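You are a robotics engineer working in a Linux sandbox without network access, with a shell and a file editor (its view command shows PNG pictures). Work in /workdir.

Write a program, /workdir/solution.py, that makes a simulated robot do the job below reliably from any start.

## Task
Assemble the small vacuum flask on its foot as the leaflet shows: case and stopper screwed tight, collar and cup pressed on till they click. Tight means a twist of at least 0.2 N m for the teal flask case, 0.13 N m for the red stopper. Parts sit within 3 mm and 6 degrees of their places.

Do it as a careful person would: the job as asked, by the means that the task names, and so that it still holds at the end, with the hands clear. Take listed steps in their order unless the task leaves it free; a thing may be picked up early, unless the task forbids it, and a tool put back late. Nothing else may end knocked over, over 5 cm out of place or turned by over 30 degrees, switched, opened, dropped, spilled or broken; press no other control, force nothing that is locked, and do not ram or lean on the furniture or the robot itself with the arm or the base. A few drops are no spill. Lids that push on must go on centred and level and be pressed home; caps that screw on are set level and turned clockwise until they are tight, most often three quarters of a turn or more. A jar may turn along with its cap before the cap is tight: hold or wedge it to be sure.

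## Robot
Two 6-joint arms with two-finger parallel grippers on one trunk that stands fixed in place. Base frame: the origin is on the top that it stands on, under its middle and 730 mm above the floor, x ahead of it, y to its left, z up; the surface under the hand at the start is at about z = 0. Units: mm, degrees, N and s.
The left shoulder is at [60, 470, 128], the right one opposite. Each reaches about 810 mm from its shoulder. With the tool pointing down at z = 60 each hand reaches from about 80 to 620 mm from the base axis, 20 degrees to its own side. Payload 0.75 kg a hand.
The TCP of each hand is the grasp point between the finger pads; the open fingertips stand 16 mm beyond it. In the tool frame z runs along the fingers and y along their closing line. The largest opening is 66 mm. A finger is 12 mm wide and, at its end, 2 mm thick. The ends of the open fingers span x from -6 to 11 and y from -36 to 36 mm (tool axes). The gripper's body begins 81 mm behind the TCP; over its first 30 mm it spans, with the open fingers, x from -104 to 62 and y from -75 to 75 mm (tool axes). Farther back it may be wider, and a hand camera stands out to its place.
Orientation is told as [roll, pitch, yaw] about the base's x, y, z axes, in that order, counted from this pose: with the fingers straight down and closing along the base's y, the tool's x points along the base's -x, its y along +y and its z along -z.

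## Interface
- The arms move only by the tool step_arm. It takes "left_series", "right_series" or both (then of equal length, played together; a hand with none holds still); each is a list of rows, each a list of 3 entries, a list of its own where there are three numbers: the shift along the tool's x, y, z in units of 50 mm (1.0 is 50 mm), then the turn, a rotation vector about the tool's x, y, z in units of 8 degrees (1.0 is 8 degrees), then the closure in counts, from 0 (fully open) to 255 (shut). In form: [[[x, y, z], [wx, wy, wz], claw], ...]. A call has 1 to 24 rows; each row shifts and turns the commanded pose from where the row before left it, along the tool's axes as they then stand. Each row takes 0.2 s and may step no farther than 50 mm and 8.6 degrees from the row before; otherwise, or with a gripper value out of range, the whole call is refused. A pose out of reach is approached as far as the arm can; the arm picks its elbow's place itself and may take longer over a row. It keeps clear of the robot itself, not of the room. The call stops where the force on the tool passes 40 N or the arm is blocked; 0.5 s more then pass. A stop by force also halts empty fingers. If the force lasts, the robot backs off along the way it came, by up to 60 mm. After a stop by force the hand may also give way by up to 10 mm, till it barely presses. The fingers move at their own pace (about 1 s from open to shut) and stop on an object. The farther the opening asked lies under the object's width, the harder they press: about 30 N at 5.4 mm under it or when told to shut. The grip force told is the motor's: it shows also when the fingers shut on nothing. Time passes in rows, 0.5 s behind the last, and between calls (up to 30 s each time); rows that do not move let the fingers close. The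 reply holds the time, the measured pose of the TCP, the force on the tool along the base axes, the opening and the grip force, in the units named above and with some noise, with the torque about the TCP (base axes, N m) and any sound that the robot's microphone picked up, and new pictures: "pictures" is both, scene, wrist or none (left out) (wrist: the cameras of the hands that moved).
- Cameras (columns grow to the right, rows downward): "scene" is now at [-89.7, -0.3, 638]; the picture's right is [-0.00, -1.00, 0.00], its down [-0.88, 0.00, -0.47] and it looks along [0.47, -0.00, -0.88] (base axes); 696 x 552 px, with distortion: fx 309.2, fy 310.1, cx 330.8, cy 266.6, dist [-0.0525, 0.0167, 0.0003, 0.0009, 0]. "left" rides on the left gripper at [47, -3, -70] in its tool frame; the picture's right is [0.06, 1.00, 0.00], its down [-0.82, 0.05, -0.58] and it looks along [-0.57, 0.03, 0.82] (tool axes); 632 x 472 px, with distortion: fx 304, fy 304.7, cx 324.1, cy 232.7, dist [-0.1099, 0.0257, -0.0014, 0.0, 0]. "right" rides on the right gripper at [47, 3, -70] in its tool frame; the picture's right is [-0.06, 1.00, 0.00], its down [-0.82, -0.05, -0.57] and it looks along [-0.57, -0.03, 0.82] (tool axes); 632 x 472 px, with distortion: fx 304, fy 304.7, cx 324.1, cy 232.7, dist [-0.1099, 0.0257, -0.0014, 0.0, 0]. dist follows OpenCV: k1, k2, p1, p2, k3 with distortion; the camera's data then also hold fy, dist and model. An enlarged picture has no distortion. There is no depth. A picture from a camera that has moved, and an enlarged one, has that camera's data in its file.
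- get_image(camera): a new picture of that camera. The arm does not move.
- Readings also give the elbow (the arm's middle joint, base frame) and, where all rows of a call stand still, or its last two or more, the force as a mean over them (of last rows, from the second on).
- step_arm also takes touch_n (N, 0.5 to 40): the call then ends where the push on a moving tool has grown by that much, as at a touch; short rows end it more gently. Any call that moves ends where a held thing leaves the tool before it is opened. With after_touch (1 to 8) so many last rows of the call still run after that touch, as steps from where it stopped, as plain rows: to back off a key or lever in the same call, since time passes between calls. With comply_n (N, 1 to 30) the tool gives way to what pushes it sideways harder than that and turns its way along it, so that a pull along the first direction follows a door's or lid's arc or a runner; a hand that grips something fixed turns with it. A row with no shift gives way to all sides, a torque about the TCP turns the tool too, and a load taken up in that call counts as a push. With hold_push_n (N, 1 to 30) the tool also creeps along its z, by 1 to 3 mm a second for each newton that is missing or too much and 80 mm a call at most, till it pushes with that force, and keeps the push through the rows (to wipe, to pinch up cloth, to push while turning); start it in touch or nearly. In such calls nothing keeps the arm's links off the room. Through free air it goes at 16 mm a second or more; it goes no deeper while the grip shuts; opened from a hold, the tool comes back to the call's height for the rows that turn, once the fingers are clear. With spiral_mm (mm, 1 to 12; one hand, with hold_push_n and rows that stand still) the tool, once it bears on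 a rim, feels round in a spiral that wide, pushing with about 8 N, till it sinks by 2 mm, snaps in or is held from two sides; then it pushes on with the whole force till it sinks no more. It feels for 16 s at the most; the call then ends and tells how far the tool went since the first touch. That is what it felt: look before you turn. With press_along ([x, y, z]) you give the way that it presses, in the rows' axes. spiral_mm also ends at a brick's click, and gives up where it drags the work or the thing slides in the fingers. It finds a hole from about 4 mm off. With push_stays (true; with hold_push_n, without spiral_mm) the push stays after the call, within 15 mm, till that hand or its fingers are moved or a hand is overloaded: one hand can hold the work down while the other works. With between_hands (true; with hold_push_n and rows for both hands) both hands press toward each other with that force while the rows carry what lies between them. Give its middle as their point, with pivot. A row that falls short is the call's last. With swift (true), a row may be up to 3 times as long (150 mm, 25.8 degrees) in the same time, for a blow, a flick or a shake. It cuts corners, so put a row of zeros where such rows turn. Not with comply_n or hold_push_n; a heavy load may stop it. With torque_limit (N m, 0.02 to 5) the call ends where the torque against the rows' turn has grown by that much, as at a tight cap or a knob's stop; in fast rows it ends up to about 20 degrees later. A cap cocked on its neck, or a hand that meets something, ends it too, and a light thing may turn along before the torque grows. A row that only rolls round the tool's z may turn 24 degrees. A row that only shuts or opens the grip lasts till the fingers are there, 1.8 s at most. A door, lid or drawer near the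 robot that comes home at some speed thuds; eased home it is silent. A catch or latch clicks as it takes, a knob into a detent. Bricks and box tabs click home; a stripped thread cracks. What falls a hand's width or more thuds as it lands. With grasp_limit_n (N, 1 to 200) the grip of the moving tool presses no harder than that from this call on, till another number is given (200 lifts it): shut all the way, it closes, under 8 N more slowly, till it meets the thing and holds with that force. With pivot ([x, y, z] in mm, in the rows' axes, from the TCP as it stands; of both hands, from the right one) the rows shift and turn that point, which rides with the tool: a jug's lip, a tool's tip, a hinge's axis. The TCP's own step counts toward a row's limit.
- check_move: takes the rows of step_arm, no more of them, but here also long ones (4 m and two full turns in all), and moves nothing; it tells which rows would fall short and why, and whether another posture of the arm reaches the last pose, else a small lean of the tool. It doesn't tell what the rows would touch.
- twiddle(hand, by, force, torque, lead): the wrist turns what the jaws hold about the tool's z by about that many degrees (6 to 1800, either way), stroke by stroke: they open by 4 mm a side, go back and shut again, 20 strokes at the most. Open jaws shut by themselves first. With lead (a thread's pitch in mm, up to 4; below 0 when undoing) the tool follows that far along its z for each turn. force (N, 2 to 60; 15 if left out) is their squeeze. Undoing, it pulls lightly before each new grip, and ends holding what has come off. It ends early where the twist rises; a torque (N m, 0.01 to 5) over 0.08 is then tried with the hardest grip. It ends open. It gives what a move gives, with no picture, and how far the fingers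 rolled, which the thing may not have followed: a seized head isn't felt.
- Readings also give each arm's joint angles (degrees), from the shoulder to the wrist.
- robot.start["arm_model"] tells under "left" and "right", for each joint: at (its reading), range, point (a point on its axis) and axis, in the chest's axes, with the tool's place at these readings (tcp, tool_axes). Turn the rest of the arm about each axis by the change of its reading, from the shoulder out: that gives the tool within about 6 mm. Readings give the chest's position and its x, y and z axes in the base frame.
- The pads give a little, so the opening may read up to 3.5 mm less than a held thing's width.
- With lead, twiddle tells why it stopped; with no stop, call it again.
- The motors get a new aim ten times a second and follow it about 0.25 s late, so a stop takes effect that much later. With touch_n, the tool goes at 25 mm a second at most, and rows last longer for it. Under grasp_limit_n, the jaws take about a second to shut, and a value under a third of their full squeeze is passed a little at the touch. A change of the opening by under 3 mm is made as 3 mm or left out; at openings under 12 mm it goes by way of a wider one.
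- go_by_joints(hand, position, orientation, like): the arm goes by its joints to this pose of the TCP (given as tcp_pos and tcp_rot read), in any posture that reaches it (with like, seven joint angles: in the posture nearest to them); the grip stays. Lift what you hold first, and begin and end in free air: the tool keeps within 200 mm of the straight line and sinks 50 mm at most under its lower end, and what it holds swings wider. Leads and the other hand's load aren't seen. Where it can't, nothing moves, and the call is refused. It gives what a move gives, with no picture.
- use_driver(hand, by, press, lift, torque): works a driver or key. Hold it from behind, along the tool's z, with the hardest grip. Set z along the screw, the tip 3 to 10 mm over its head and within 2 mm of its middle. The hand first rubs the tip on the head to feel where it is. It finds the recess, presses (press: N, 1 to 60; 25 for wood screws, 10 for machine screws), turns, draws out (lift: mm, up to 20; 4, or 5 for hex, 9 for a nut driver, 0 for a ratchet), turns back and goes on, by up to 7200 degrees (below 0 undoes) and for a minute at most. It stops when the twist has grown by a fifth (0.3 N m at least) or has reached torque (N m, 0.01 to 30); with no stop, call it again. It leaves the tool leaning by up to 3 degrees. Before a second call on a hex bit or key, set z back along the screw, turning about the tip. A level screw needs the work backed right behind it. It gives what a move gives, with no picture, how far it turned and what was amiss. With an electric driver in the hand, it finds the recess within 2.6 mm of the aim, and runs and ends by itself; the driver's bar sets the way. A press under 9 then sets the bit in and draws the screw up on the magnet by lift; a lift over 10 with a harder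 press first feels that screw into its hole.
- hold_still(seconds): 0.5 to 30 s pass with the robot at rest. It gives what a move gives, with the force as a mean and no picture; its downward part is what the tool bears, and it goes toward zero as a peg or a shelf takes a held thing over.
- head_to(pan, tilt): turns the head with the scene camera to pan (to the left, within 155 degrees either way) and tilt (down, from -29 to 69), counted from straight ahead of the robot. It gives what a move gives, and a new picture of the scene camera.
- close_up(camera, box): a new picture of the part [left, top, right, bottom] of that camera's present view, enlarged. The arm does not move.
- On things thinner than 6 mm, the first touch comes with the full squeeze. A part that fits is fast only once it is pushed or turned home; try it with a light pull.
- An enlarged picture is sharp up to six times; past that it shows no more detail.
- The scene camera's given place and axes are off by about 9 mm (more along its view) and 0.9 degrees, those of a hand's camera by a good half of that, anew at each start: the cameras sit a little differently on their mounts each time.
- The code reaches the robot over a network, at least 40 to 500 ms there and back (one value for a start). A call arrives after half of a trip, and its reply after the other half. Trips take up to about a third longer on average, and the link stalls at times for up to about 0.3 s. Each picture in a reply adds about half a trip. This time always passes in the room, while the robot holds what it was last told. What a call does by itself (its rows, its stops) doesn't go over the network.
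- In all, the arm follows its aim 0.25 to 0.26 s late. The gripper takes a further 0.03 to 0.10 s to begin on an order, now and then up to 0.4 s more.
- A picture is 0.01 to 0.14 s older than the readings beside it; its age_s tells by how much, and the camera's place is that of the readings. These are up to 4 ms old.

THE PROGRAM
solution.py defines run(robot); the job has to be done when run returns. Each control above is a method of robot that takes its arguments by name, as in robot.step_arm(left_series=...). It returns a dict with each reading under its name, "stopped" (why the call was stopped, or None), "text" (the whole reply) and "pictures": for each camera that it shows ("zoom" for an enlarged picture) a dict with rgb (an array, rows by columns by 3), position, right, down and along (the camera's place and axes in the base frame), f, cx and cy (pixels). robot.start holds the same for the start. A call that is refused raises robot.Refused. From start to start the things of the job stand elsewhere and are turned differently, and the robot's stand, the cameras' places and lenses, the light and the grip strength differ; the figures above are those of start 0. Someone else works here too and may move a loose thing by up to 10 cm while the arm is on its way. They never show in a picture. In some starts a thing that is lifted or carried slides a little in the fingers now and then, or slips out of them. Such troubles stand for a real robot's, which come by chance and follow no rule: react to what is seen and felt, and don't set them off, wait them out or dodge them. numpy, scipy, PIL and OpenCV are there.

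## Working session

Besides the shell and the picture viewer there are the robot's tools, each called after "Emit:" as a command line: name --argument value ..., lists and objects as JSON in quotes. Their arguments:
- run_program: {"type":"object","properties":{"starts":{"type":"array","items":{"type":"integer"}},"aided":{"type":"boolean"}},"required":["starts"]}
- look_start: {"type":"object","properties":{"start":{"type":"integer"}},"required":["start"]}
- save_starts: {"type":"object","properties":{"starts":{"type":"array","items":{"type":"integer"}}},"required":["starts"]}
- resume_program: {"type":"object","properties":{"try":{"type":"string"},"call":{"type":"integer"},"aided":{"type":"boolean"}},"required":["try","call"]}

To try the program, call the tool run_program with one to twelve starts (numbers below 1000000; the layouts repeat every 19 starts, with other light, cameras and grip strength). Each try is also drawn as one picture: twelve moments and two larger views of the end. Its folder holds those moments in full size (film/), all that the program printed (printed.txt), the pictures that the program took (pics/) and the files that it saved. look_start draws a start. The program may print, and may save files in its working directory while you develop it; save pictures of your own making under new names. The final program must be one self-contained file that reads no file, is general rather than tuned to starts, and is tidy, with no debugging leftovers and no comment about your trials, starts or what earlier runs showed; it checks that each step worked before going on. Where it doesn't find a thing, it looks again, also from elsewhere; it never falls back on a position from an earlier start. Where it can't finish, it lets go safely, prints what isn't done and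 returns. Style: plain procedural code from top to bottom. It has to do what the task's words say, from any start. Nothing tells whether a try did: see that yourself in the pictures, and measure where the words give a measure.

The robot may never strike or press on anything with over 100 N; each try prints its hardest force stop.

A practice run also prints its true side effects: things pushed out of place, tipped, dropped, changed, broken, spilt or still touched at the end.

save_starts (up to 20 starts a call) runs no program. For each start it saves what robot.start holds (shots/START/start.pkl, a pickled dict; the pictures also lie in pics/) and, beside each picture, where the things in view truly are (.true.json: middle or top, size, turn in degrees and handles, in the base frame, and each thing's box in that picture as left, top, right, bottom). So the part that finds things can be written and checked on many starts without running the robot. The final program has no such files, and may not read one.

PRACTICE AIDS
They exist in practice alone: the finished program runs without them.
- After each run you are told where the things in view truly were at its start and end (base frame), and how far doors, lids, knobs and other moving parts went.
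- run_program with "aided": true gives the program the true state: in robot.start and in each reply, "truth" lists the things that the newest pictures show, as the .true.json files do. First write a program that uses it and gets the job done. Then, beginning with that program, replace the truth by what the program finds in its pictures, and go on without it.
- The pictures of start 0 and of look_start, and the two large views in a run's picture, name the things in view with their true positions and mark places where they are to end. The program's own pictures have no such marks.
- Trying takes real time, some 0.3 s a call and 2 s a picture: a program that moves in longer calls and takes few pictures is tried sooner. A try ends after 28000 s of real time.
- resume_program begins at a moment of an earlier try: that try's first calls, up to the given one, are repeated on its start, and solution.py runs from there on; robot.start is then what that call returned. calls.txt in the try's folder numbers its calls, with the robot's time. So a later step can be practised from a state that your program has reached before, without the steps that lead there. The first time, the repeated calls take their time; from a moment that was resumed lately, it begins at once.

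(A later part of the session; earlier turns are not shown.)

Emit:
run_program --starts '[19,20,21,22,23,24,25,26,27,28]' --aided true

```text
start 19: the program ran to its end; ended at 11 s after 11 calls; force stops 0; side effects: none; picture: runs/010_start19/film.png
truly, at the start (base frame, mm): black liner cushion middle [226.0, 178.0, 10.0], turned -175.0 degrees; silvered glass liner middle [259.0, 303.0, 24.0], turned 67.0 degrees; orange shoulder ring middle [93.0, 129.0, 7.0], turned -72.0 degrees; white mouth seal middle [108.0, 38.0, 6.0], turned -49.0 degrees; teal flask case middle [379.0, -123.0, 24.0], turned -6.0 degrees; cream pouring collar middle [252.0, -195.0, 11.0], turned -10.0 degrees; red stopper middle [420.0, 25.0, 15.0], turned -72.0 degrees; cream cup middle [273.0, -320.0, 29.0], turned -162.0 degrees; flask foot middle [250.0, 30.0, 16.0], turned -90.0 degrees; flask leaflet middle [575.0, -8.0, 133.0], turned -89.0 degrees
truly, at the end (base frame, mm): black liner cushion middle [226.0, 178.0, 10.0], turned -175.0 degrees; silvered glass liner middle [259.0, 303.0, 24.0], turned 67.0 degrees; orange shoulder ring middle [93.0, 129.0, 7.0], turned -72.0 degrees; white mouth seal middle [108.0, 38.0, 6.0], turned -49.0 degrees; teal flask case middle [379.0, -123.0, 24.0], turned -6.0 degrees; cream pouring collar middle [252.0, -195.0, 11.0], turned -10.0 degrees; red stopper middle [420.0, 25.0, 15.0], turned -72.0 degrees; cream cup middle [273.0, -320.0, 29.0], turned -162.0 degrees; burnt flower die middle [220.0, 640.0, 16.0], turned -90.0 degrees; silver foil guide middle [260.0, 820.0, 40.0], turned -90.0 degrees; black die frame middle [260.0, 820.0, 29.0], turned -90.0 degrees
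[{'name': 'black liner cushion', 'centre': [226.0, 178.0, 10.0], 'size': [40.0, 40.0, 19.0], 'yaw': -175.0, 'tilt': 0, 'foot_top_z': [0.0, 19.0]}, {'name': 'silvered glass liner', 'centre': [259.0, 303.0, 24.0], 'size': [47.0, 47.0, 151.0], 'yaw': 67.0, 'tilt': 90, 'foot_top_z': [0.0, 47.0]}, {'name': 'orange shoulder ring', 'centre': [93.0, 129.0, 7.0], 'size': [51.0, 51.0, 13.0], 'yaw': -72.0, 'tilt': 0, 'foot_top_z': [0.0, 13.0]}, {'name': 'white mouth seal', 'centre': [108.0, 38.0, 6.0], 'size': [38.0, 38.0, 11.0], 'yaw': -49.0, 'tilt': 0, 'foot_top_z': [0.0, 11.0]}, {'name': 'teal flask case', 'centre': [379.0, -123.0, 24.0], 'size': [82.0, 59.0, 176.0], 'yaw': -6.0, 'tilt': 90, 'foot_top_z': [-22.0, 70.0]}, {'name': 'cream pouring collar', 'centre': [252.0, -195.0, 11.0], 'size': [49.0, 48.0, 21.0], 'yaw': -10.0, 'tilt': 0, 'foot_top_z': [0.0, 21.0]}, {'name': 'red stopper', 'centre': [420.0, 25.0, 15.0], 'size': [38.0, 38.0, 29.0], 'yaw': -72.0, 'tilt': 0, 'foot_top_z': [0.0, 29.0]}, {'name': 'cream cup', 'centre': [273.0, -320.0, 29.0], 'size': [59.0, 59.0, 58.0], 'yaw': -162.0, 'tilt': 0, 'foot_top_z': [0.0, 58.0]}, {'name': 'flask foot', 'centre': [250.0, 30.0, 16.0], 'size': [66.0, 66.0, 21.0], 'yaw': -90.0, 'tilt': 0, 'foot_top_z': [5.0, 26.0]}, {'name': 'flask leaflet', 'centre': [575.0, -8.0, 133.0], 'size': [420.0, 193.0, 265.0], 'yaw': -89.0, 'tilt': 0, 'foot_top_z': [0.0, 265.0]}]
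    001 left  left share 1.00 n 148 surprise 2.4 step [ 9.07 -1.08 -2.82  0.66  0.42 -0.07] sd [4.56 4.59 4.54]
    002 right right share 0.99 n 148 surprise 2.7 step [-3.22 -4.11 10.74  0.01  0.25 -0.02] sd [4.57 4.59 4.54]
left [-2.94 -0.63 -1.84 -0.2   0.05  0.1 ] 3.9
right [-2.25  2.53  0.25 -0.01  0.15  0.1 ] 8.5

start 20: the program ran to its end; ended at 13 s after 11 calls; force stops 0; side effects: none; picture: runs/010_start20/film.png
truly, at the start (base frame, mm): black liner cushion middle [110.0, 10.0, 10.0], turned -40.0 degrees; silvered glass liner middle [177.0, -197.0, 24.0], turned 69.0 degrees; orange shoulder ring middle [405.0, 88.0, 7.0], turned -3.0 degrees; white mouth seal middle [275.0, 55.0, 6.0], turned 91.0 degrees; teal flask case middle [357.0, -205.0, 24.0], turned 160.0 degrees; cream pouring collar middle [220.0, 121.0, 11.0], turned -83.0 degrees; red stopper middle [121.0, -99.0, 15.0], turned 75.0 degrees; cream cup middle [199.0, -399.0, 29.0], turned -149.0 degrees; flask foot middle [250.0, -20.0, 16.0], turned -90.0 degrees; flask leaflet middle [574.0, -20.0, 133.0], turned -90.0 degrees
truly, at the end (base frame, mm): black liner cushion middle [110.0, 10.0, 10.0], turned -40.0 degrees; silvered glass liner middle [177.0, -197.0, 24.0], turned 69.0 degrees; orange shoulder ring middle [405.0, 88.0, 7.0], turned -3.0 degrees; white mouth seal middle [275.0, 55.0, 6.0], turned 91.0 degrees; teal flask case middle [357.0, -205.0, 24.0], turned 160.0 degrees; cream pouring collar middle [220.0, 121.0, 11.0], turned -83.0 degrees; red stopper middle [121.0, -99.0, 15.0], turned 75.0 degrees; cream cup middle [199.0, -399.0, 29.0], turned -149.0 degrees; burnt flower die middle [220.0, 590.0, 16.0], turned -90.0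 degrees; silver foil guide middle [260.0, 770.0, 40.0], turned -90.0 degrees; new flower die middle [260.0, 770.0, 32.0], turned -90.0 degrees; black die frame middle [260.0, 770.0, 29.0], turned -90.0 degrees
[{'name': 'black liner cushion', 'centre': [110.0, 10.0, 10.0], 'size': [40.0, 40.0, 19.0], 'yaw': -40.0, 'tilt': 0, 'foot_top_z': [0.0, 19.0]}, {'name': 'silvered glass liner', 'centre': [177.0, -197.0, 24.0], 'size': [47.0, 47.0, 151.0], 'yaw': 69.0, 'tilt': 90, 'foot_top_z': [0.0, 47.0]}, {'name': 'orange shoulder ring', 'centre': [405.0, 88.0, 7.0], 'size': [51.0, 51.0, 13.0], 'yaw': -3.0, 'tilt': 0, 'foot_top_z': [0.0, 13.0]}, {'name': 'white mouth seal', 'centre': [275.0, 55.0, 6.0], 'size': [38.0, 38.0, 11.0], 'yaw': 91.0, 'tilt': 0, 'foot_top_z': [0.0, 11.0]}, {'name': 'teal flask case', 'centre': [357.0, -205.0, 24.0], 'size': [82.0, 59.0, 176.0], 'yaw': 160.0, 'tilt': 90, 'foot_top_z': [-22.0, 70.0]}, {'name': 'cream pouring collar', 'centre': [220.0, 121.0, 11.0], 'size': [49.0, 48.0, 21.0], 'yaw': -83.0, 'tilt': 0, 'foot_top_z': [0.0, 21.0]}, {'name': 'red stopper', 'centre': [121.0, -99.0, 15.0], 'size': [38.0, 38.0, 29.0], 'yaw': 75.0, 'tilt': 0, 'foot_top_z': [0.0, 29.0]}, {'name': 'cream cup', 'centre': [199.0, -399.0, 29.0], 'size': [59.0, 59.0, 58.0], 'yaw': -149.0, 'tilt': 0, 'foot_top_z': [0.0, 58.0]}, {'name': 'flask foot', 'centre': [250.0, -20.0, 16.0], 'size': [66.0, 66.0, 21.0], 'yaw': -90.0, 'tilt': 0, 'foot_top_z': [5.0, 26.0]}, {'name': 'flask leaflet', 'centre': [574.0, -20.0, 133.0], 'size': [420.0, 193.0, 265.0], 'yaw': -90.0, 'tilt': 0, 'foot_top_z': [0.0, 265.0]}]
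    001 left  left share 1.00 n 148 surprise 1.6 step [-5.89 -4.07  0.23  0.29  0.03 -0.  ] sd [4.56 4.59 4.54]
    002 right right share 1.00 n 148 surprise 1.0 step [ 2.89 -0.12  1.23 -0.24 -0.32  0.02] sd [4.57 4.59 4.54]
left [-1.92 -0.39 -0.48  0.2  -0.25  0.  ] 4.7
right [-2.14  1.29 -0.26 -0.29  0.05 -0.2 ] 8.8

start 21: the program ran to its end; ended at 13 s after 11 calls; force stops 0; side effects: none; picture: runs/010_start21/film.png
truly, at the start (base frame, mm): black liner cushion middle [62.0, 321.0, 10.0], turned 40.0 degrees; silvered glass liner middle [9.0, 139.0, 24.0], turned -155.0 degrees; orange shoulder ring middle [241.0, 352.0, 7.0], turned 143.0 degrees; white mouth seal middle [378.0, 136.0, 6.0], turned -18.0 degrees; teal flask case middle [299.0, -254.0, 24.0], turned 91.0 degrees; cream pouring collar middle [310.0, 26.0, 11.0], turned -71.0 degrees; red stopper middle [225.0, -119.0, 15.0], turned 145.0 degrees; cream cup middle [48.0, -263.0, 29.0], turned 99.0 degrees; flask foot middle [200.0, 30.0, 16.0], turned -90.0 degrees; flask leaflet middle [524.0, 30.0, 133.0], turned -90.0 degrees; burnt flower die middle [170.0, 640.0, 16.0], turned -90.0 degrees
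truly, at the end (base frame, mm): black liner cushion middle [62.0, 321.0, 10.0], turned 40.0 degrees; silvered glass liner middle [9.0, 139.0, 24.0], turned -155.0 degrees; orange shoulder ring middle [241.0, 352.0, 7.0], turned 143.0 degrees; white mouth seal middle [378.0, 136.0, 6.0], turned -18.0 degrees; teal flask case middle [299.0, -254.0, 24.0], turned 91.0 degrees; cream pouring collar middle [310.0, 26.0, 11.0], turned -71.0 degrees; red stopper middle [225.0, -119.0, 15.0], turned 145.0 degrees; cream cup middle [48.0, -263.0, 29.0], turned 99.0 degrees; burnt flower die middle [170.0, 640.0, 16.0], turned -90.0 degrees
[{'name': 'black liner cushion', 'centre': [62.0, 321.0, 10.0], 'size': [40.0, 40.0, 19.0], 'yaw': 40.0, 'tilt': 0, 'foot_top_z': [0.0, 19.0]}, {'name': 'silvered glass liner', 'centre': [9.0, 139.0, 24.0], 'size': [47.0, 47.0, 151.0], 'yaw': -155.0, 'tilt': 90, 'foot_top_z': [0.0, 47.0]}, {'name': 'orange shoulder ring', 'centre': [241.0, 352.0, 7.0], 'size': [51.0, 51.0, 13.0], 'yaw': 143.0, 'tilt': 0, 'foot_top_z': [0.0, 13.0]}, {'name': 'white mouth seal', 'centre': [378.0, 136.0, 6.0], 'size': [38.0, 38.0, 11.0], 'yaw': -18.0, 'tilt': 0, 'foot_top_z': [0.0, 11.0]}, {'name': 'teal flask case', 'centre': [299.0, -254.0, 24.0], 'size': [82.0, 59.0, 176.0], 'yaw': 91.0, 'tilt': 90, 'foot_top_z': [-22.0, 70.0]}, {'name': 'cream pouring collar', 'centre': [310.0, 26.0, 11.0], 'size': [49.0, 48.0, 21.0], 'yaw': -71.0, 'tilt': 0, 'foot_top_z': [0.0, 21.0]}, {'name': 'red stopper', 'centre': [225.0, -119.0, 15.0], 'size': [38.0, 38.0, 29.0], 'yaw': 145.0, 'tilt': 0, 'foot_top_z': [0.0, 29.0]}, {'name': 'cream cup', 'centre': [48.0, -263.0, 29.0], 'size': [59.0, 59.0, 58.0], 'yaw': 99.0, 'tilt': 0, 'foot_top_z': [0.0, 58.0]}, {'name': 'flask foot',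 'centre': [200.0, 30.0, 16.0], 'size': [66.0, 66.0, 21.0], 'yaw': -90.0, 'tilt': 0, 'foot_top_z': [5.0, 26.0]}, {'name': 'flask leaflet', 'centre': [524.0, 30.0, 133.0], 'size': [420.0, 193.0, 265.0], 'yaw': -90.0, 'tilt': 0, 'foot_top_z': [0.0, 265.0]}, {'name': 'burnt flower die', 'centre': [170.0, 640.0, 16.0], 'size': [42.0, 42.0, 32.0], 'yaw': -90.0, 'tilt': 0, 'foot_top_z': [0.0, 32.0]}]
    001 left  left share 1.00 n 148 surprise 1.9 step [-4.71  0.66 -1.63  0.91  0.01 -0.12] sd [4.57 4.59 4.54]
    002 right right share 1.00 n 148 surprise 1.5 step [ 1.77  1.77  0.49  0.56 -0.3  -0.54] sd [4.57 4.59 4.54]
left [-0.54 -1.93  0.93 -0.1   0.15  0.2 ] 2.9
right [-1.86  0.91  1.54 -0.    0.15  0.1 ] 8.3

start 22: the program ran to its end; ended at 9 s after 11 calls; force stops 0; side effects: none; picture: runs/010_start22/film.png
truly, at the start (base frame, mm): black liner cushion middle [441.0, 0.0, 10.0], turned 153.0 degrees; silvered glass liner middle [157.0, 26.0, 24.0], turned 130.0 degrees; orange shoulder ring middle [323.0, 281.0, 7.0], turned -17.0 degrees; white mouth seal middle [294.0, 174.0, 6.0], turned -106.0 degrees; teal flask case middle [326.0, -214.0, 24.0], turned -159.0 degrees; cream pouring collar middle [200.0, 219.0, 11.0], turned 97.0 degrees; red stopper middle [448.0, -101.0, 15.0], turned -56.0 degrees; cream cup middle [174.0, -213.0, 29.0], turned 31.0 degrees; flask foot middle [300.0, 30.0, 16.0], turned -90.0 degrees; flask leaflet middle [595.0, -4.0, 133.0], turned -90.0 degrees
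truly, at the end (base frame, mm): black liner cushion middle [441.0, 0.0, 10.0], turned 153.0 degrees; silvered glass liner middle [157.0, 26.0, 24.0], turned 130.0 degrees; orange shoulder ring middle [323.0, 281.0, 7.0], turned -17.0 degrees; white mouth seal middle [294.0, 174.0, 6.0], turned -106.0 degrees; teal flask case middle [326.0, -214.0, 24.0], turned -159.0 degrees; cream pouring collar middle [200.0, 219.0, 11.0], turned 97.0 degrees; red stopper middle [448.0, -101.0, 15.0], turned -56.0 degrees; cream cup middle [174.0, -213.0, 29.0], turned 31.0 degrees; burnt flower die middle [270.0, 640.0, 16.0], turned -90.0 degrees; silver foil guide middle [310.0, 820.0, 40.0], turned -90.0 degrees; new flower die middle [310.0, 820.0, 32.0], turned -90.0 degrees; black die frame middle [310.0, 820.0, 29.0], turned -90.0 degrees
[{'name': 'black liner cushion', 'centre': [441.0, 0.0, 10.0], 'size': [40.0, 40.0, 19.0], 'yaw': 153.0, 'tilt': 0, 'foot_top_z': [0.0, 19.0]}, {'name': 'silvered glass liner', 'centre': [157.0, 26.0, 24.0], 'size': [47.0, 47.0, 151.0], 'yaw': 130.0, 'tilt': 90, 'foot_top_z': [0.0, 47.0]}, {'name': 'orange shoulder ring', 'centre': [323.0, 281.0, 7.0], 'size': [51.0, 51.0, 13.0], 'yaw': -17.0, 'tilt': 0, 'foot_top_z': [0.0, 13.0]}, {'name': 'white mouth seal', 'centre': [294.0, 174.0, 6.0], 'size': [38.0, 38.0, 11.0], 'yaw': -106.0, 'tilt': 0, 'foot_top_z': [0.0, 11.0]}, {'name': 'teal flask case', 'centre': [326.0, -214.0, 24.0], 'size': [82.0, 59.0, 176.0], 'yaw': -159.0, 'tilt': 90, 'foot_top_z': [-22.0, 70.0]}, {'name': 'cream pouring collar', 'centre': [200.0, 219.0, 11.0], 'size': [49.0, 48.0, 21.0], 'yaw': 97.0, 'tilt': 0, 'foot_top_z': [0.0, 21.0]}, {'name': 'red stopper', 'centre': [448.0, -101.0, 15.0], 'size': [38.0, 38.0, 29.0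], 'yaw': -56.0, 'tilt': 0, 'foot_top_z': [0.0, 29.0]}, {'name': 'cream cup', 'centre': [174.0, -213.0, 29.0], 'size': [59.0, 59.0, 58.0], 'yaw': 31.0, 'tilt': 0, 'foot_top_z': [0.0, 58.0]}, {'name': 'flask foot', 'centre': [300.0, 30.0, 16.0], 'size': [66.0, 66.0, 21.0], 'yaw': -90.0, 'tilt': 0, 'foot_top_z': [5.0, 26.0]}, {'name': 'flask leaflet', 'centre': [595.0, -4.0, 133.0], 'size': [420.0, 193.0, 265.0], 'yaw': -90.0, 'tilt': 0, 'foot_top_z': [0.0, 265.0]}]
    001 left  left share 1.00 n 148 surprise 2.8 step [  2.99  -5.82 -10.42   0.27  -0.19   0.43] sd [4.56 4.59 4.54]
    002 right right share 0.98 n 148 surprise 1.4 step [ 3.98 -1.11 -2.15 -0.24 -0.25  0.37] sd [4.57 4.59 4.54]
left [-2.25 -2.6   1.33  0.3  -0.05  0.4 ] 3.8
right [-1.63  0.81  0.22 -0.   -0.15 -0.  ] 7.4

start 23: the program ran to its end; ended at 10 s after 11 calls; force stops 0; side effects: none; picture: runs/010_start23/film.png
truly, at the start (base frame, mm): black liner cushion middle [241.0, -145.0, 10.0], turned 88.0 degrees; silvered glass liner middle [391.0, 288.0, 24.0], turned -127.0 degrees; orange shoulder ring middle [281.0, -32.0, 7.0], turned -81.0 degrees; white mouth seal middle [201.0, 391.0, 6.0], turned -88.0 degrees; teal flask case middle [107.0, -135.0, 24.0], turned -36.0 degrees; cream pouring collar middle [360.0, -44.0, 11.0], turned 59.0 degrees; red stopper middle [414.0, 73.0, 15.0], turned -51.0 degrees; cream cup middle [335.0, -280.0, 29.0], turned 68.0 degrees; flask foot middle [250.0, 80.0, 16.0], turned -90.0 degrees; flask leaflet middle [574.0, 80.0, 133.0], turned -90.0 degrees
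truly, at the end (base frame, mm): black liner cushion middle [241.0, -145.0, 10.0], turned 88.0 degrees; silvered glass liner middle [391.0, 288.0, 24.0], turned -127.0 degrees; orange shoulder ring middle [281.0, -32.0, 7.0], turned -81.0 degrees; white mouth seal middle [201.0, 391.0, 6.0], turned -88.0 degrees; teal flask case middle [107.0, -135.0, 24.0], turned -36.0 degrees; cream pouring collar middle [360.0, -44.0, 11.0], turned 59.0 degrees; red stopper middle [414.0, 73.0, 15.0], turned -51.0 degrees; cream cup middle [335.0, -280.0, 29.0], turned 68.0 degrees; burnt flower die middle [220.0, 690.0, 16.0], turned -90.0 degrees
[{'name': 'black liner cushion', 'centre': [241.0, -145.0, 10.0], 'size': [40.0, 40.0, 19.0], 'yaw': 88.0, 'tilt': 0, 'foot_top_z': [0.0, 19.0]}, {'name': 'silvered glass liner', 'centre': [391.0, 288.0, 24.0], 'size': [47.0, 47.0, 151.0], 'yaw': -127.0, 'tilt': 90, 'foot_top_z': [0.0, 47.0]}, {'name': 'orange shoulder ring', 'centre': [281.0, -32.0, 7.0], 'size': [51.0, 51.0, 13.0], 'yaw': -81.0, 'tilt': 0, 'foot_top_z': [0.0, 13.0]}, {'name': 'white mouth seal', 'centre': [201.0, 391.0, 6.0], 'size': [38.0, 38.0, 11.0], 'yaw': -88.0, 'tilt': 0, 'foot_top_z': [0.0, 11.0]}, {'name': 'teal flask case', 'centre': [107.0, -135.0, 24.0], 'size': [82.0, 59.0, 176.0], 'yaw': -36.0, 'tilt': 90, 'foot_top_z': [-22.0, 70.0]}, {'name': 'cream pouring collar', 'centre': [360.0, -44.0, 11.0], 'size': [49.0, 48.0, 21.0], 'yaw': 59.0, 'tilt': 0, 'foot_top_z': [0.0, 21.0]}, {'name': 'red stopper', 'centre': [414.0, 73.0, 15.0], 'size': [38.0, 38.0, 29.0], 'yaw': -51.0, 'tilt': 0, 'foot_top_z': [0.0, 29.0]}, {'name': 'cream cup', 'centre': [335.0, -280.0, 29.0], 'size': [59.0, 59.0, 58.0], 'yaw': 68.0, 'tilt': 0, 'foot_top_z': [0.0, 58.0]}, {'name': 'flask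 foot', 'centre': [250.0, 80.0, 16.0], 'size': [66.0, 66.0, 21.0], 'yaw': -90.0, 'tilt': 0, 'foot_top_z': [5.0, 26.0]}, {'name': 'flask leaflet', 'centre': [574.0, 80.0, 133.0], 'size': [420.0, 193.0, 265.0], 'yaw': -90.0, 'tilt': 0, 'foot_top_z': [0.0, 265.0]}]
    001 left  left share 1.00 n 148 surprise 2.6 step [-9.86 -3.19  5.26  0.09  0.07  0.38] sd [4.57 4.59 4.54]
    002 right right share 1.00 n 148 surprise 1.9 step [ 4.85  3.17 -5.55 -0.36  0.05 -0.18] sd [4.57 4.59 4.54]
left [-1.04 -2.02  1.42  0.1  -0.05  0.1 ] 4.8
right [-2.45  2.64  0.64 -0.01 -0.05 -0.1 ] 8.3

start 24: the program ran to its end; ended at 11 s after 11 calls; force stops 0; side effects: none; picture: runs/010_start24/film.png
truly, at the start (base frame, mm): black liner cushion middle [256.0, 46.0, 10.0], turned 38.0 degrees; silvered glass liner middle [442.0, -144.0, 24.0], turned -32.0 degrees; orange shoulder ring middle [193.0, -39.0, 7.0], turned 72.0 degrees; white mouth seal middle [465.0, 63.0, 6.0], turned 116.0 degrees; teal flask case middle [387.0, -471.0, 24.0], turned 74.0 degrees; cream pouring collar middle [156.0, -300.0, 11.0], turned -68.0 degrees; red stopper middle [399.0, -2.0, 15.0], turned -15.0 degrees; cream cup middle [322.0, -206.0, 29.0], turned 7.0 degrees; flask foot middle [300.0, -70.0, 16.0], turned -90.0 degrees; flask leaflet middle [623.0, -55.0, 133.0], turned -90.0 degrees
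truly, at the end (base frame, mm): black liner cushion middle [256.0, 46.0, 10.0], turned 38.0 degrees; silvered glass liner middle [442.0, -144.0, 24.0], turned -32.0 degrees; orange shoulder ring middle [193.0, -39.0, 7.0], turned 72.0 degrees; white mouth seal middle [465.0, 63.0, 6.0], turned 116.0 degrees; teal flask case middle [387.0, -471.0, 24.0], turned 74.0 degrees; cream pouring collar middle [156.0, -300.0, 11.0], turned -68.0 degrees; red stopper middle [399.0, -2.0, 15.0], turned -15.0 degrees; cream cup middle [322.0, -206.0, 29.0], turned 7.0 degrees; burnt flower die middle [270.0, 540.0, 16.0], turned -90.0 degrees; silver foil guide middle [310.0, 720.0, 40.0], turned -90.0 degrees; black die frame middle [310.0, 720.0, 29.0], turned -90.0 degrees
[{'name': 'black liner cushion', 'centre': [256.0, 46.0, 10.0], 'size': [40.0, 40.0, 19.0], 'yaw': 38.0, 'tilt': 0, 'foot_top_z': [0.0, 19.0]}, {'name': 'silvered glass liner', 'centre': [442.0, -144.0, 24.0], 'size': [47.0, 47.0, 151.0], 'yaw': -32.0, 'tilt': 90, 'foot_top_z': [0.0, 47.0]}, {'name': 'orange shoulder ring', 'centre': [193.0, -39.0, 7.0], 'size': [51.0, 51.0, 13.0], 'yaw': 72.0, 'tilt': 0, 'foot_top_z': [0.0, 13.0]}, {'name': 'white mouth seal', 'centre': [465.0, 63.0, 6.0], 'size': [38.0, 38.0, 11.0], 'yaw': 116.0, 'tilt': 0, 'foot_top_z': [0.0, 11.0]}, {'name': 'teal flask case', 'centre': [387.0, -471.0, 24.0], 'size': [82.0, 59.0, 176.0], 'yaw': 74.0, 'tilt': 90, 'foot_top_z': [-22.0, 70.0]}, {'name': 'cream pouring collar', 'centre': [156.0, -300.0, 11.0], 'size': [49.0, 48.0, 21.0], 'yaw': -68.0, 'tilt': 0, 'foot_top_z': [0.0, 21.0]}, {'name': 'red stopper', 'centre': [399.0, -2.0, 15.0], 'size': [38.0, 38.0, 29.0], 'yaw': -15.0, 'tilt': 0, 'foot_top_z': [0.0, 29.0]}, {'name': 'cream cup',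 'centre': [322.0, -206.0, 29.0], 'size': [59.0, 59.0, 58.0], 'yaw': 7.0, 'tilt': 0, 'foot_top_z': [0.0, 58.0]}, {'name': 'flask foot', 'centre': [300.0, -70.0, 16.0], 'size': [66.0, 66.0, 21.0], 'yaw': -90.0, 'tilt': 0, 'foot_top_z': [5.0, 26.0]}, {'name': 'flask leaflet', 'centre': [623.0, -55.0, 133.0], 'size': [420.0, 193.0, 265.0], 'yaw': -90.0, 'tilt': 0, 'foot_top_z': [0.0, 265.0]}]
    001 left  left share 1.00 n 148 surprise 1.6 step [ 2.86  0.64  5.35  0.34 -0.21 -0.22] sd [4.57 4.59 4.54]
    002 right right share 1.00 n 148 surprise 2.2 step [ 4.26  0.23  8.8  -0.24  0.08 -0.21] sd [4.57 4.59 4.54]
left [-1.94 -0.62 -2.82 -0.1   0.35  0.2 ] 5.0
right [-4.99 -0.49  0.29  0.2   0.26 -0.  ] 7.7

start 25: the program ran to its end; ended at 10 s after 11 calls; force stops 0; side effects: none; picture: runs/010_start25/film.png
truly, at the start (base frame, mm): black liner cushion middle [161.0, 31.0, 10.0], turned -119.0 degrees; silvered glass liner middle [383.0, 282.0, 24.0], turned -74.0 degrees; orange shoulder ring middle [449.0, 80.0, 7.0], turned 98.0 degrees; white mouth seal middle [209.0, 133.0, 6.0], turned -146.0 degrees; teal flask case middle [443.0, -162.0, 24.0], turned -166.0 degrees; cream pouring collar middle [129.0, 101.0, 11.0], turned -7.0 degrees; red stopper middle [192.0, -141.0, 15.0], turned 27.0 degrees; cream cup middle [212.0, -241.0, 29.0], turned -19.0 degrees; flask foot middle [300.0, 30.0, 16.0], turned -90.0 degrees; flask leaflet middle [624.0, 30.0, 133.0], turned -90.0 degrees
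truly, at the end (base frame, mm): black liner cushion middle [161.0, 31.0, 10.0], turned -119.0 degrees; silvered glass liner middle [383.0, 282.0, 24.0], turned -74.0 degrees; orange shoulder ring middle [449.0, 80.0, 7.0], turned 98.0 degrees; white mouth seal middle [209.0, 133.0, 6.0], turned -146.0 degrees; teal flask case middle [443.0, -162.0, 24.0], turned -166.0 degrees; cream pouring collar middle [129.0, 101.0, 11.0], turned -7.0 degrees; red stopper middle [192.0, -141.0, 15.0], turned 27.0 degrees; cream cup middle [212.0, -241.0, 29.0], turned -19.0 degrees; burnt flower die middle [270.0, 640.0, 16.0], turned -90.0 degrees; silver foil guide middle [310.0, 820.0, 40.0], turned -90.0 degrees; black die frame middle [310.0, 820.0, 29.0], turned -90.0 degrees
[{'name': 'black liner cushion', 'centre': [161.0, 31.0, 10.0], 'size': [40.0, 40.0, 19.0], 'yaw': -119.0, 'tilt': 0, 'foot_top_z': [0.0, 19.0]}, {'name': 'silvered glass liner', 'centre': [383.0, 282.0, 24.0], 'size': [47.0, 47.0, 151.0], 'yaw': -74.0, 'tilt': 90, 'foot_top_z': [0.0, 47.0]}, {'name': 'orange shoulder ring', 'centre': [449.0, 80.0, 7.0], 'size': [51.0, 51.0, 13.0], 'yaw': 98.0, 'tilt': 0, 'foot_top_z': [0.0, 13.0]}, {'name': 'white mouth seal', 'centre': [209.0, 133.0, 6.0], 'size': [38.0, 38.0, 11.0], 'yaw': -146.0, 'tilt': 0, 'foot_top_z': [0.0, 11.0]}, {'name': 'teal flask case', 'centre': [443.0, -162.0, 24.0], 'size': [82.0, 59.0, 176.0], 'yaw': -166.0, 'tilt': 90, 'foot_top_z': [-22.0, 70.0]}, {'name': 'cream pouring collar', 'centre': [129.0, 101.0, 11.0], 'size': [49.0, 48.0, 21.0], 'yaw': -7.0, 'tilt': 0, 'foot_top_z': [0.0, 21.0]}, {'name': 'red stopper', 'centre': [192.0, -141.0, 15.0], 'size': [38.0, 38.0, 29.0], 'yaw': 27.0, 'tilt': 0, 'foot_top_z': [0.0, 29.0]}, {'name':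 'cream cup', 'centre': [212.0, -241.0, 29.0], 'size': [59.0, 59.0, 58.0], 'yaw': -19.0, 'tilt': 0, 'foot_top_z': [0.0, 58.0]}, {'name': 'flask foot', 'centre': [300.0, 30.0, 16.0], 'size': [66.0, 66.0, 21.0], 'yaw': -90.0, 'tilt': 0, 'foot_top_z': [5.0, 26.0]}, {'name': 'flask leaflet', 'centre': [624.0, 30.0, 133.0], 'size': [420.0, 193.0, 265.0], 'yaw': -90.0, 'tilt': 0, 'foot_top_z': [0.0, 265.0]}]
    001 left  left share 0.99 n 148 surprise 2.7 step [ 7.03 -1.69 -9.77  0.02  0.02 -0.03] sd [4.57 4.59 4.54]
    002 right right share 0.95 n 148 surprise 1.5 step [ 1.51 -3.83 -4.42 -0.19 -0.26  0.24] sd [4.57 4.59 4.54]
left [-2.06 -0.49  0.25  0.19  0.25  0.4 ] 4.6
right [-3.45 -0.53 -0.85 -0.19 -0.05 -0.3 ] 8.3

start 26: the program ran to its end; ended at 12 s after 11 calls; force stops 0; side effects: none; picture: runs/010_start26/film.png
truly, at the start (base frame, mm): black liner cushion middle [165.0, -90.0, 10.0], turned -92.0 degrees; silvered glass liner middle [230.0, 158.0, 24.0], turned 121.0 degrees; orange shoulder ring middle [362.0, 373.0, 7.0], turned -160.0 degrees; white mouth seal middle [414.0, 268.0, 6.0], turned -89.0 degrees; teal flask case middle [350.0, -78.0, 24.0], turned 111.0 degrees; cream pouring collar middle [446.0, 68.0, 11.0], turned 93.0 degrees; red stopper middle [194.0, -257.0, 15.0], turned -67.0 degrees; cream cup middle [310.0, -170.0, 29.0], turned 175.0 degrees; flask foot middle [300.0, 30.0, 16.0], turned -90.0 degrees; flask leaflet middle [607.0, -6.0, 133.0], turned -85.0 degrees
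truly, at the end (base frame, mm): black liner cushion middle [165.0, -90.0, 10.0], turned -92.0 degrees; silvered glass liner middle [230.0, 158.0, 24.0], turned 121.0 degrees; orange shoulder ring middle [362.0, 373.0, 7.0], turned -160.0 degrees; white mouth seal middle [414.0, 268.0, 6.0], turned -89.0 degrees; teal flask case middle [350.0, -78.0, 24.0], turned 111.0 degrees; cream pouring collar middle [446.0, 68.0, 11.0], turned 93.0 degrees; red stopper middle [194.0, -257.0, 15.0], turned -67.0 degrees; cream cup middle [310.0, -170.0, 29.0], turned 175.0 degrees; burnt flower die middle [270.0, 640.0, 16.0], turned -90.0 degrees; silver foil guide middle [310.0, 820.0, 40.0], turned -90.0 degrees; new flower die middle [310.0, 820.0, 32.0], turned -90.0 degrees; black die frame middle [310.0, 820.0, 29.0], turned -90.0 degrees
[{'name': 'black liner cushion', 'centre': [165.0, -90.0, 10.0], 'size': [40.0, 40.0, 19.0], 'yaw': -92.0, 'tilt': 0, 'foot_top_z': [0.0, 19.0]}, {'name': 'silvered glass liner', 'centre': [230.0, 158.0, 24.0], 'size': [47.0, 47.0, 151.0], 'yaw': 121.0, 'tilt': 90, 'foot_top_z': [0.0, 47.0]}, {'name': 'orange shoulder ring', 'centre': [362.0, 373.0, 7.0], 'size': [51.0, 51.0, 13.0], 'yaw': -160.0, 'tilt': 0, 'foot_top_z': [0.0, 13.0]}, {'name': 'white mouth seal', 'centre': [414.0, 268.0, 6.0], 'size': [38.0, 38.0, 11.0], 'yaw': -89.0, 'tilt': 0, 'foot_top_z': [0.0, 11.0]}, {'name': 'teal flask case', 'centre': [350.0, -78.0, 24.0], 'size': [82.0, 59.0, 176.0], 'yaw': 111.0, 'tilt': 90, 'foot_top_z': [-22.0, 70.0]}, {'name': 'cream pouring collar', 'centre': [446.0, 68.0, 11.0], 'size': [49.0, 48.0, 21.0], 'yaw': 93.0, 'tilt': 0, 'foot_top_z': [0.0, 21.0]}, {'name': 'red stopper', 'centre': [194.0, -257.0, 15.0], 'size': [38.0, 38.0, 29.0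], 'yaw': -67.0, 'tilt': 0, 'foot_top_z': [0.0, 29.0]}, {'name': 'cream cup', 'centre': [310.0, -170.0, 29.0], 'size': [59.0, 59.0, 58.0], 'yaw': 175.0, 'tilt': 0, 'foot_top_z': [0.0, 58.0]}, {'name': 'flask foot', 'centre': [300.0, 30.0, 16.0], 'size': [66.0, 66.0, 21.0], 'yaw': -90.0, 'tilt': 0, 'foot_top_z': [5.0, 26.0]}, {'name': 'flask leaflet', 'centre': [607.0, -6.0, 133.0], 'size': [420.0, 193.0, 265.0], 'yaw': -85.0, 'tilt': 0, 'foot_top_z': [0.0, 265.0]}]
    001 left  left share 0.97 n 148 surprise 1.5 step [ 6.74  1.2  -0.57 -0.06  0.14  0.04] sd [4.57 4.59 4.54]
    002 right right share 1.00 n 148 surprise 1.7 step [-0.64 -4.29  5.99  0.04 -0.08  0.25] sd [4.57 4.59 4.54]
left [-2.66 -0.3   0.95 -0.    0.15  0.1 ] 4.0
right [-1.06  0.71  2.52 -0.    0.15 -0.1 ] 8.3

start 27: the program ran to its end; ended at 12 s after 11 calls; force stops 0; side effects: none; picture: runs/010_start27/film.png
truly, at the start (base frame, mm): black liner cushion middle [237.0, -204.0, 10.0], turned 153.0 degrees; silvered glass liner middle [474.0, -205.0, 24.0], turned -136.0 degrees; orange shoulder ring middle [309.0, 160.0, 7.0], turned 65.0 degrees; white mouth seal middle [195.0, -89.0, 6.0], turned 118.0 degrees; teal flask case middle [472.0, 68.0, 24.0], turned 167.0 degrees; cream pouring collar middle [291.0, -309.0, 11.0], turned 167.0 degrees; red stopper middle [337.0, -171.0, 15.0], turned -171.0 degrees; cream cup middle [457.0, -96.0, 29.0], turned -90.0 degrees; flask foot middle [300.0, -70.0, 16.0], turned -90.0 degrees; flask leaflet middle [627.0, -62.0, 133.0], turned -91.0 degrees
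truly, at the end (base frame, mm): black liner cushion middle [237.0, -204.0, 10.0], turned 153.0 degrees; silvered glass liner middle [474.0, -205.0, 24.0], turned -136.0 degrees; orange shoulder ring middle [309.0, 160.0, 7.0], turned 65.0 degrees; white mouth seal middle [195.0, -89.0, 6.0], turned 118.0 degrees; teal flask case middle [472.0, 68.0, 24.0], turned 167.0 degrees; cream pouring collar middle [291.0, -309.0, 11.0], turned 167.0 degrees; red stopper middle [337.0, -171.0, 15.0], turned -171.0 degrees; cream cup middle [457.0, -96.0, 29.0], turned -90.0 degrees; burnt flower die middle [270.0, 540.0, 16.0], turned -90.0 degrees; silver foil guide middle [310.0, 720.0, 40.0], turned -90.0 degrees; new flower die middle [310.0, 720.0, 32.0], turned -90.0 degrees; black die frame middle [310.0, 720.0, 29.0], turned -90.0 degrees
[{'name': 'black liner cushion', 'centre': [237.0, -204.0, 10.0], 'size': [40.0, 40.0, 19.0], 'yaw': 153.0, 'tilt': 0, 'foot_top_z': [0.0, 19.0]}, {'name': 'silvered glass liner', 'centre': [474.0, -205.0, 24.0], 'size': [47.0, 47.0, 151.0], 'yaw': -136.0, 'tilt': 90, 'foot_top_z': [0.0, 47.0]}, {'name': 'orange shoulder ring', 'centre': [309.0, 160.0, 7.0], 'size': [51.0, 51.0, 13.0], 'yaw': 65.0, 'tilt': 0, 'foot_top_z': [0.0, 13.0]}, {'name': 'white mouth seal', 'centre': [195.0, -89.0, 6.0], 'size': [38.0, 38.0, 11.0], 'yaw': 118.0, 'tilt': 0, 'foot_top_z': [0.0, 11.0]}, {'name': 'teal flask case', 'centre': [472.0, 68.0, 24.0], 'size': [82.0, 59.0, 176.0], 'yaw': 167.0, 'tilt': 90, 'foot_top_z': [-22.0, 70.0]}, {'name': 'cream pouring collar', 'centre': [291.0, -309.0, 11.0], 'size': [49.0, 48.0, 21.0], 'yaw': 167.0, 'tilt': 0, 'foot_top_z': [0.0, 21.0]}, {'name': 'red stopper', 'centre': [337.0, -171.0, 15.0], 'size': [38.0, 38.0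, 29.0], 'yaw': -171.0, 'tilt': 0, 'foot_top_z': [0.0, 29.0]}, {'name': 'cream cup', 'centre': [457.0, -96.0, 29.0], 'size': [59.0, 59.0, 58.0], 'yaw': -90.0, 'tilt': 0, 'foot_top_z': [0.0, 58.0]}, {'name': 'flask foot', 'centre': [300.0, -70.0, 16.0], 'size': [66.0, 66.0, 21.0], 'yaw': -90.0, 'tilt': 0, 'foot_top_z': [5.0, 26.0]}, {'name': 'flask leaflet', 'centre': [627.0, -62.0, 133.0], 'size': [420.0, 193.0, 265.0], 'yaw': -91.0, 'tilt': 0, 'foot_top_z': [0.0, 265.0]}]
    001 left  left share 1.00 n 148 surprise 1.6 step [-1.68 -3.52  5.31  0.07 -0.16 -0.22] sd [4.57 4.59 4.54]
    002 right right share 1.00 n 148 surprise 2.0 step [-6.8  -0.49  2.6  -0.   -0.68  0.35] sd [4.57 4.59 4.54]
left [-1.96 -0.5   1.34  0.1   0.15  0.2 ] 4.8
right [-3.04  0.4  -0.65 -0.1  -0.05  0.1 ] 8.8

start 28: the program ran to its end; ended at 10 s after 11 calls; force stops 0; side effects: none; picture: runs/010_start28/film.png
truly, at the start (base frame, mm): black liner cushion middle [133.0, -94.0, 10.0], turned -51.0 degrees; silvered glass liner middle [393.0, -210.0, 24.0], turned 30.0 degrees; orange shoulder ring middle [149.0, 198.0, 7.0], turned -176.0 degrees; white mouth seal middle [431.0, 142.0, 6.0], turned 178.0 degrees; teal flask case middle [394.0, 15.0, 24.0], turned -27.0 degrees; cream pouring collar middle [181.0, -249.0, 11.0], turned 40.0 degrees; red stopper middle [194.0, -385.0, 15.0], turned -162.0 degrees; cream cup middle [361.0, -395.0, 29.0], turned -35.0 degrees; flask foot middle [250.0, -120.0, 16.0], turned -90.0 degrees; flask leaflet middle [574.0, -120.0, 133.0], turned -90.0 degrees
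truly, at the end (base frame, mm): black liner cushion middle [133.0, -94.0, 10.0], turned -51.0 degrees; silvered glass liner middle [393.0, -210.0, 24.0], turned 30.0 degrees; orange shoulder ring middle [149.0, 198.0, 7.0], turned -176.0 degrees; white mouth seal middle [431.0, 142.0, 6.0], turned 178.0 degrees; teal flask case middle [394.0, 15.0, 24.0], turned -27.0 degrees; cream pouring collar middle [181.0, -249.0, 11.0], turned 40.0 degrees; red stopper middle [194.0, -385.0, 15.0], turned -162.0 degrees; cream cup middle [361.0, -395.0, 29.0], turned -35.0 degrees; burnt flower die middle [220.0, 490.0, 16.0], turned -90.0 degrees; silver foil guide middle [260.0, 670.0, 40.0], turned -90.0 degrees; new flower die middle [260.0, 670.0, 32.0], turned -90.0 degrees; black die frame middle [260.0, 670.0, 29.0], turned -90.0 degrees; foil head leaflet middle [573.0, 670.0, 133.0], turned -90.0 degrees; flask foot middle [250.0, -120.0, 16.0], turned -90.0 degrees
[{'name': 'black liner cushion', 'centre': [133.0, -94.0, 10.0], 'size': [40.0, 40.0, 19.0], 'yaw': -51.0, 'tilt': 0, 'foot_top_z': [0.0, 19.0]}, {'name': 'silvered glass liner', 'centre': [393.0, -210.0, 24.0], 'size': [47.0, 47.0, 151.0], 'yaw': 30.0, 'tilt': 90, 'foot_top_z': [0.0, 47.0]}, {'name': 'orange shoulder ring', 'centre': [149.0, 198.0, 7.0], 'size': [51.0, 51.0, 13.0], 'yaw': -176.0, 'tilt': 0, 'foot_top_z': [0.0, 13.0]}, {'name': 'white mouth seal', 'centre': [431.0, 142.0, 6.0], 'size': [38.0, 38.0, 11.0], 'yaw': 178.0, 'tilt': 0, 'foot_top_z': [0.0, 11.0]}, {'name': 'teal flask case', 'centre': [394.0, 15.0, 24.0], 'size': [82.0, 59.0, 176.0], 'yaw': -27.0, 'tilt': 90, 'foot_top_z': [-22.0, 70.0]}, {'name': 'cream pouring collar', 'centre': [181.0, -249.0, 11.0], 'size': [49.0, 48.0, 21.0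], 'yaw': 40.0, 'tilt': 0, 'foot_top_z': [0.0, 21.0]}, {'name': 'red stopper', 'centre': [194.0, -385.0, 15.0], 'size': [38.0, 38.0, 29.0], 'yaw': -162.0, 'tilt': 0, 'foot_top_z': [0.0, 29.0]}, {'name': 'cream cup', 'centre': [361.0, -395.0, 29.0], 'size': [59.0, 59.0, 58.0], 'yaw': -35.0, 'tilt': 0, 'foot_top_z': [0.0, 58.0]}, {'name': 'flask foot', 'centre': [250.0, -120.0, 16.0], 'size': [66.0, 66.0, 21.0], 'yaw': -90.0, 'tilt': 0, 'foot_top_z': [5.0, 26.0]}, {'name': 'flask leaflet', 'centre': [574.0, -120.0, 133.0], 'size': [420.0, 193.0, 265.0], 'yaw': -90.0, 'tilt': 0, 'foot_top_z': [0.0, 265.0]}]
    001 left  left share 0.94 n 148 surprise 1.8 step [-3.08  6.78  0.45  0.14 -0.18 -0.4 ] sd [4.57 4.59 4.54]
    002 right right share 1.00 n 148 surprise 2.0 step [ 2.95 -5.5  -6.18  0.29 -0.24 -0.02] sd [4.57 4.59 4.54]
left [-1.75 -0.93  0.74 -0.2   0.15  0.3 ] 5.2
right [-1.86  1.53  0.66  0.09  0.35 -0.  ] 7.8
```

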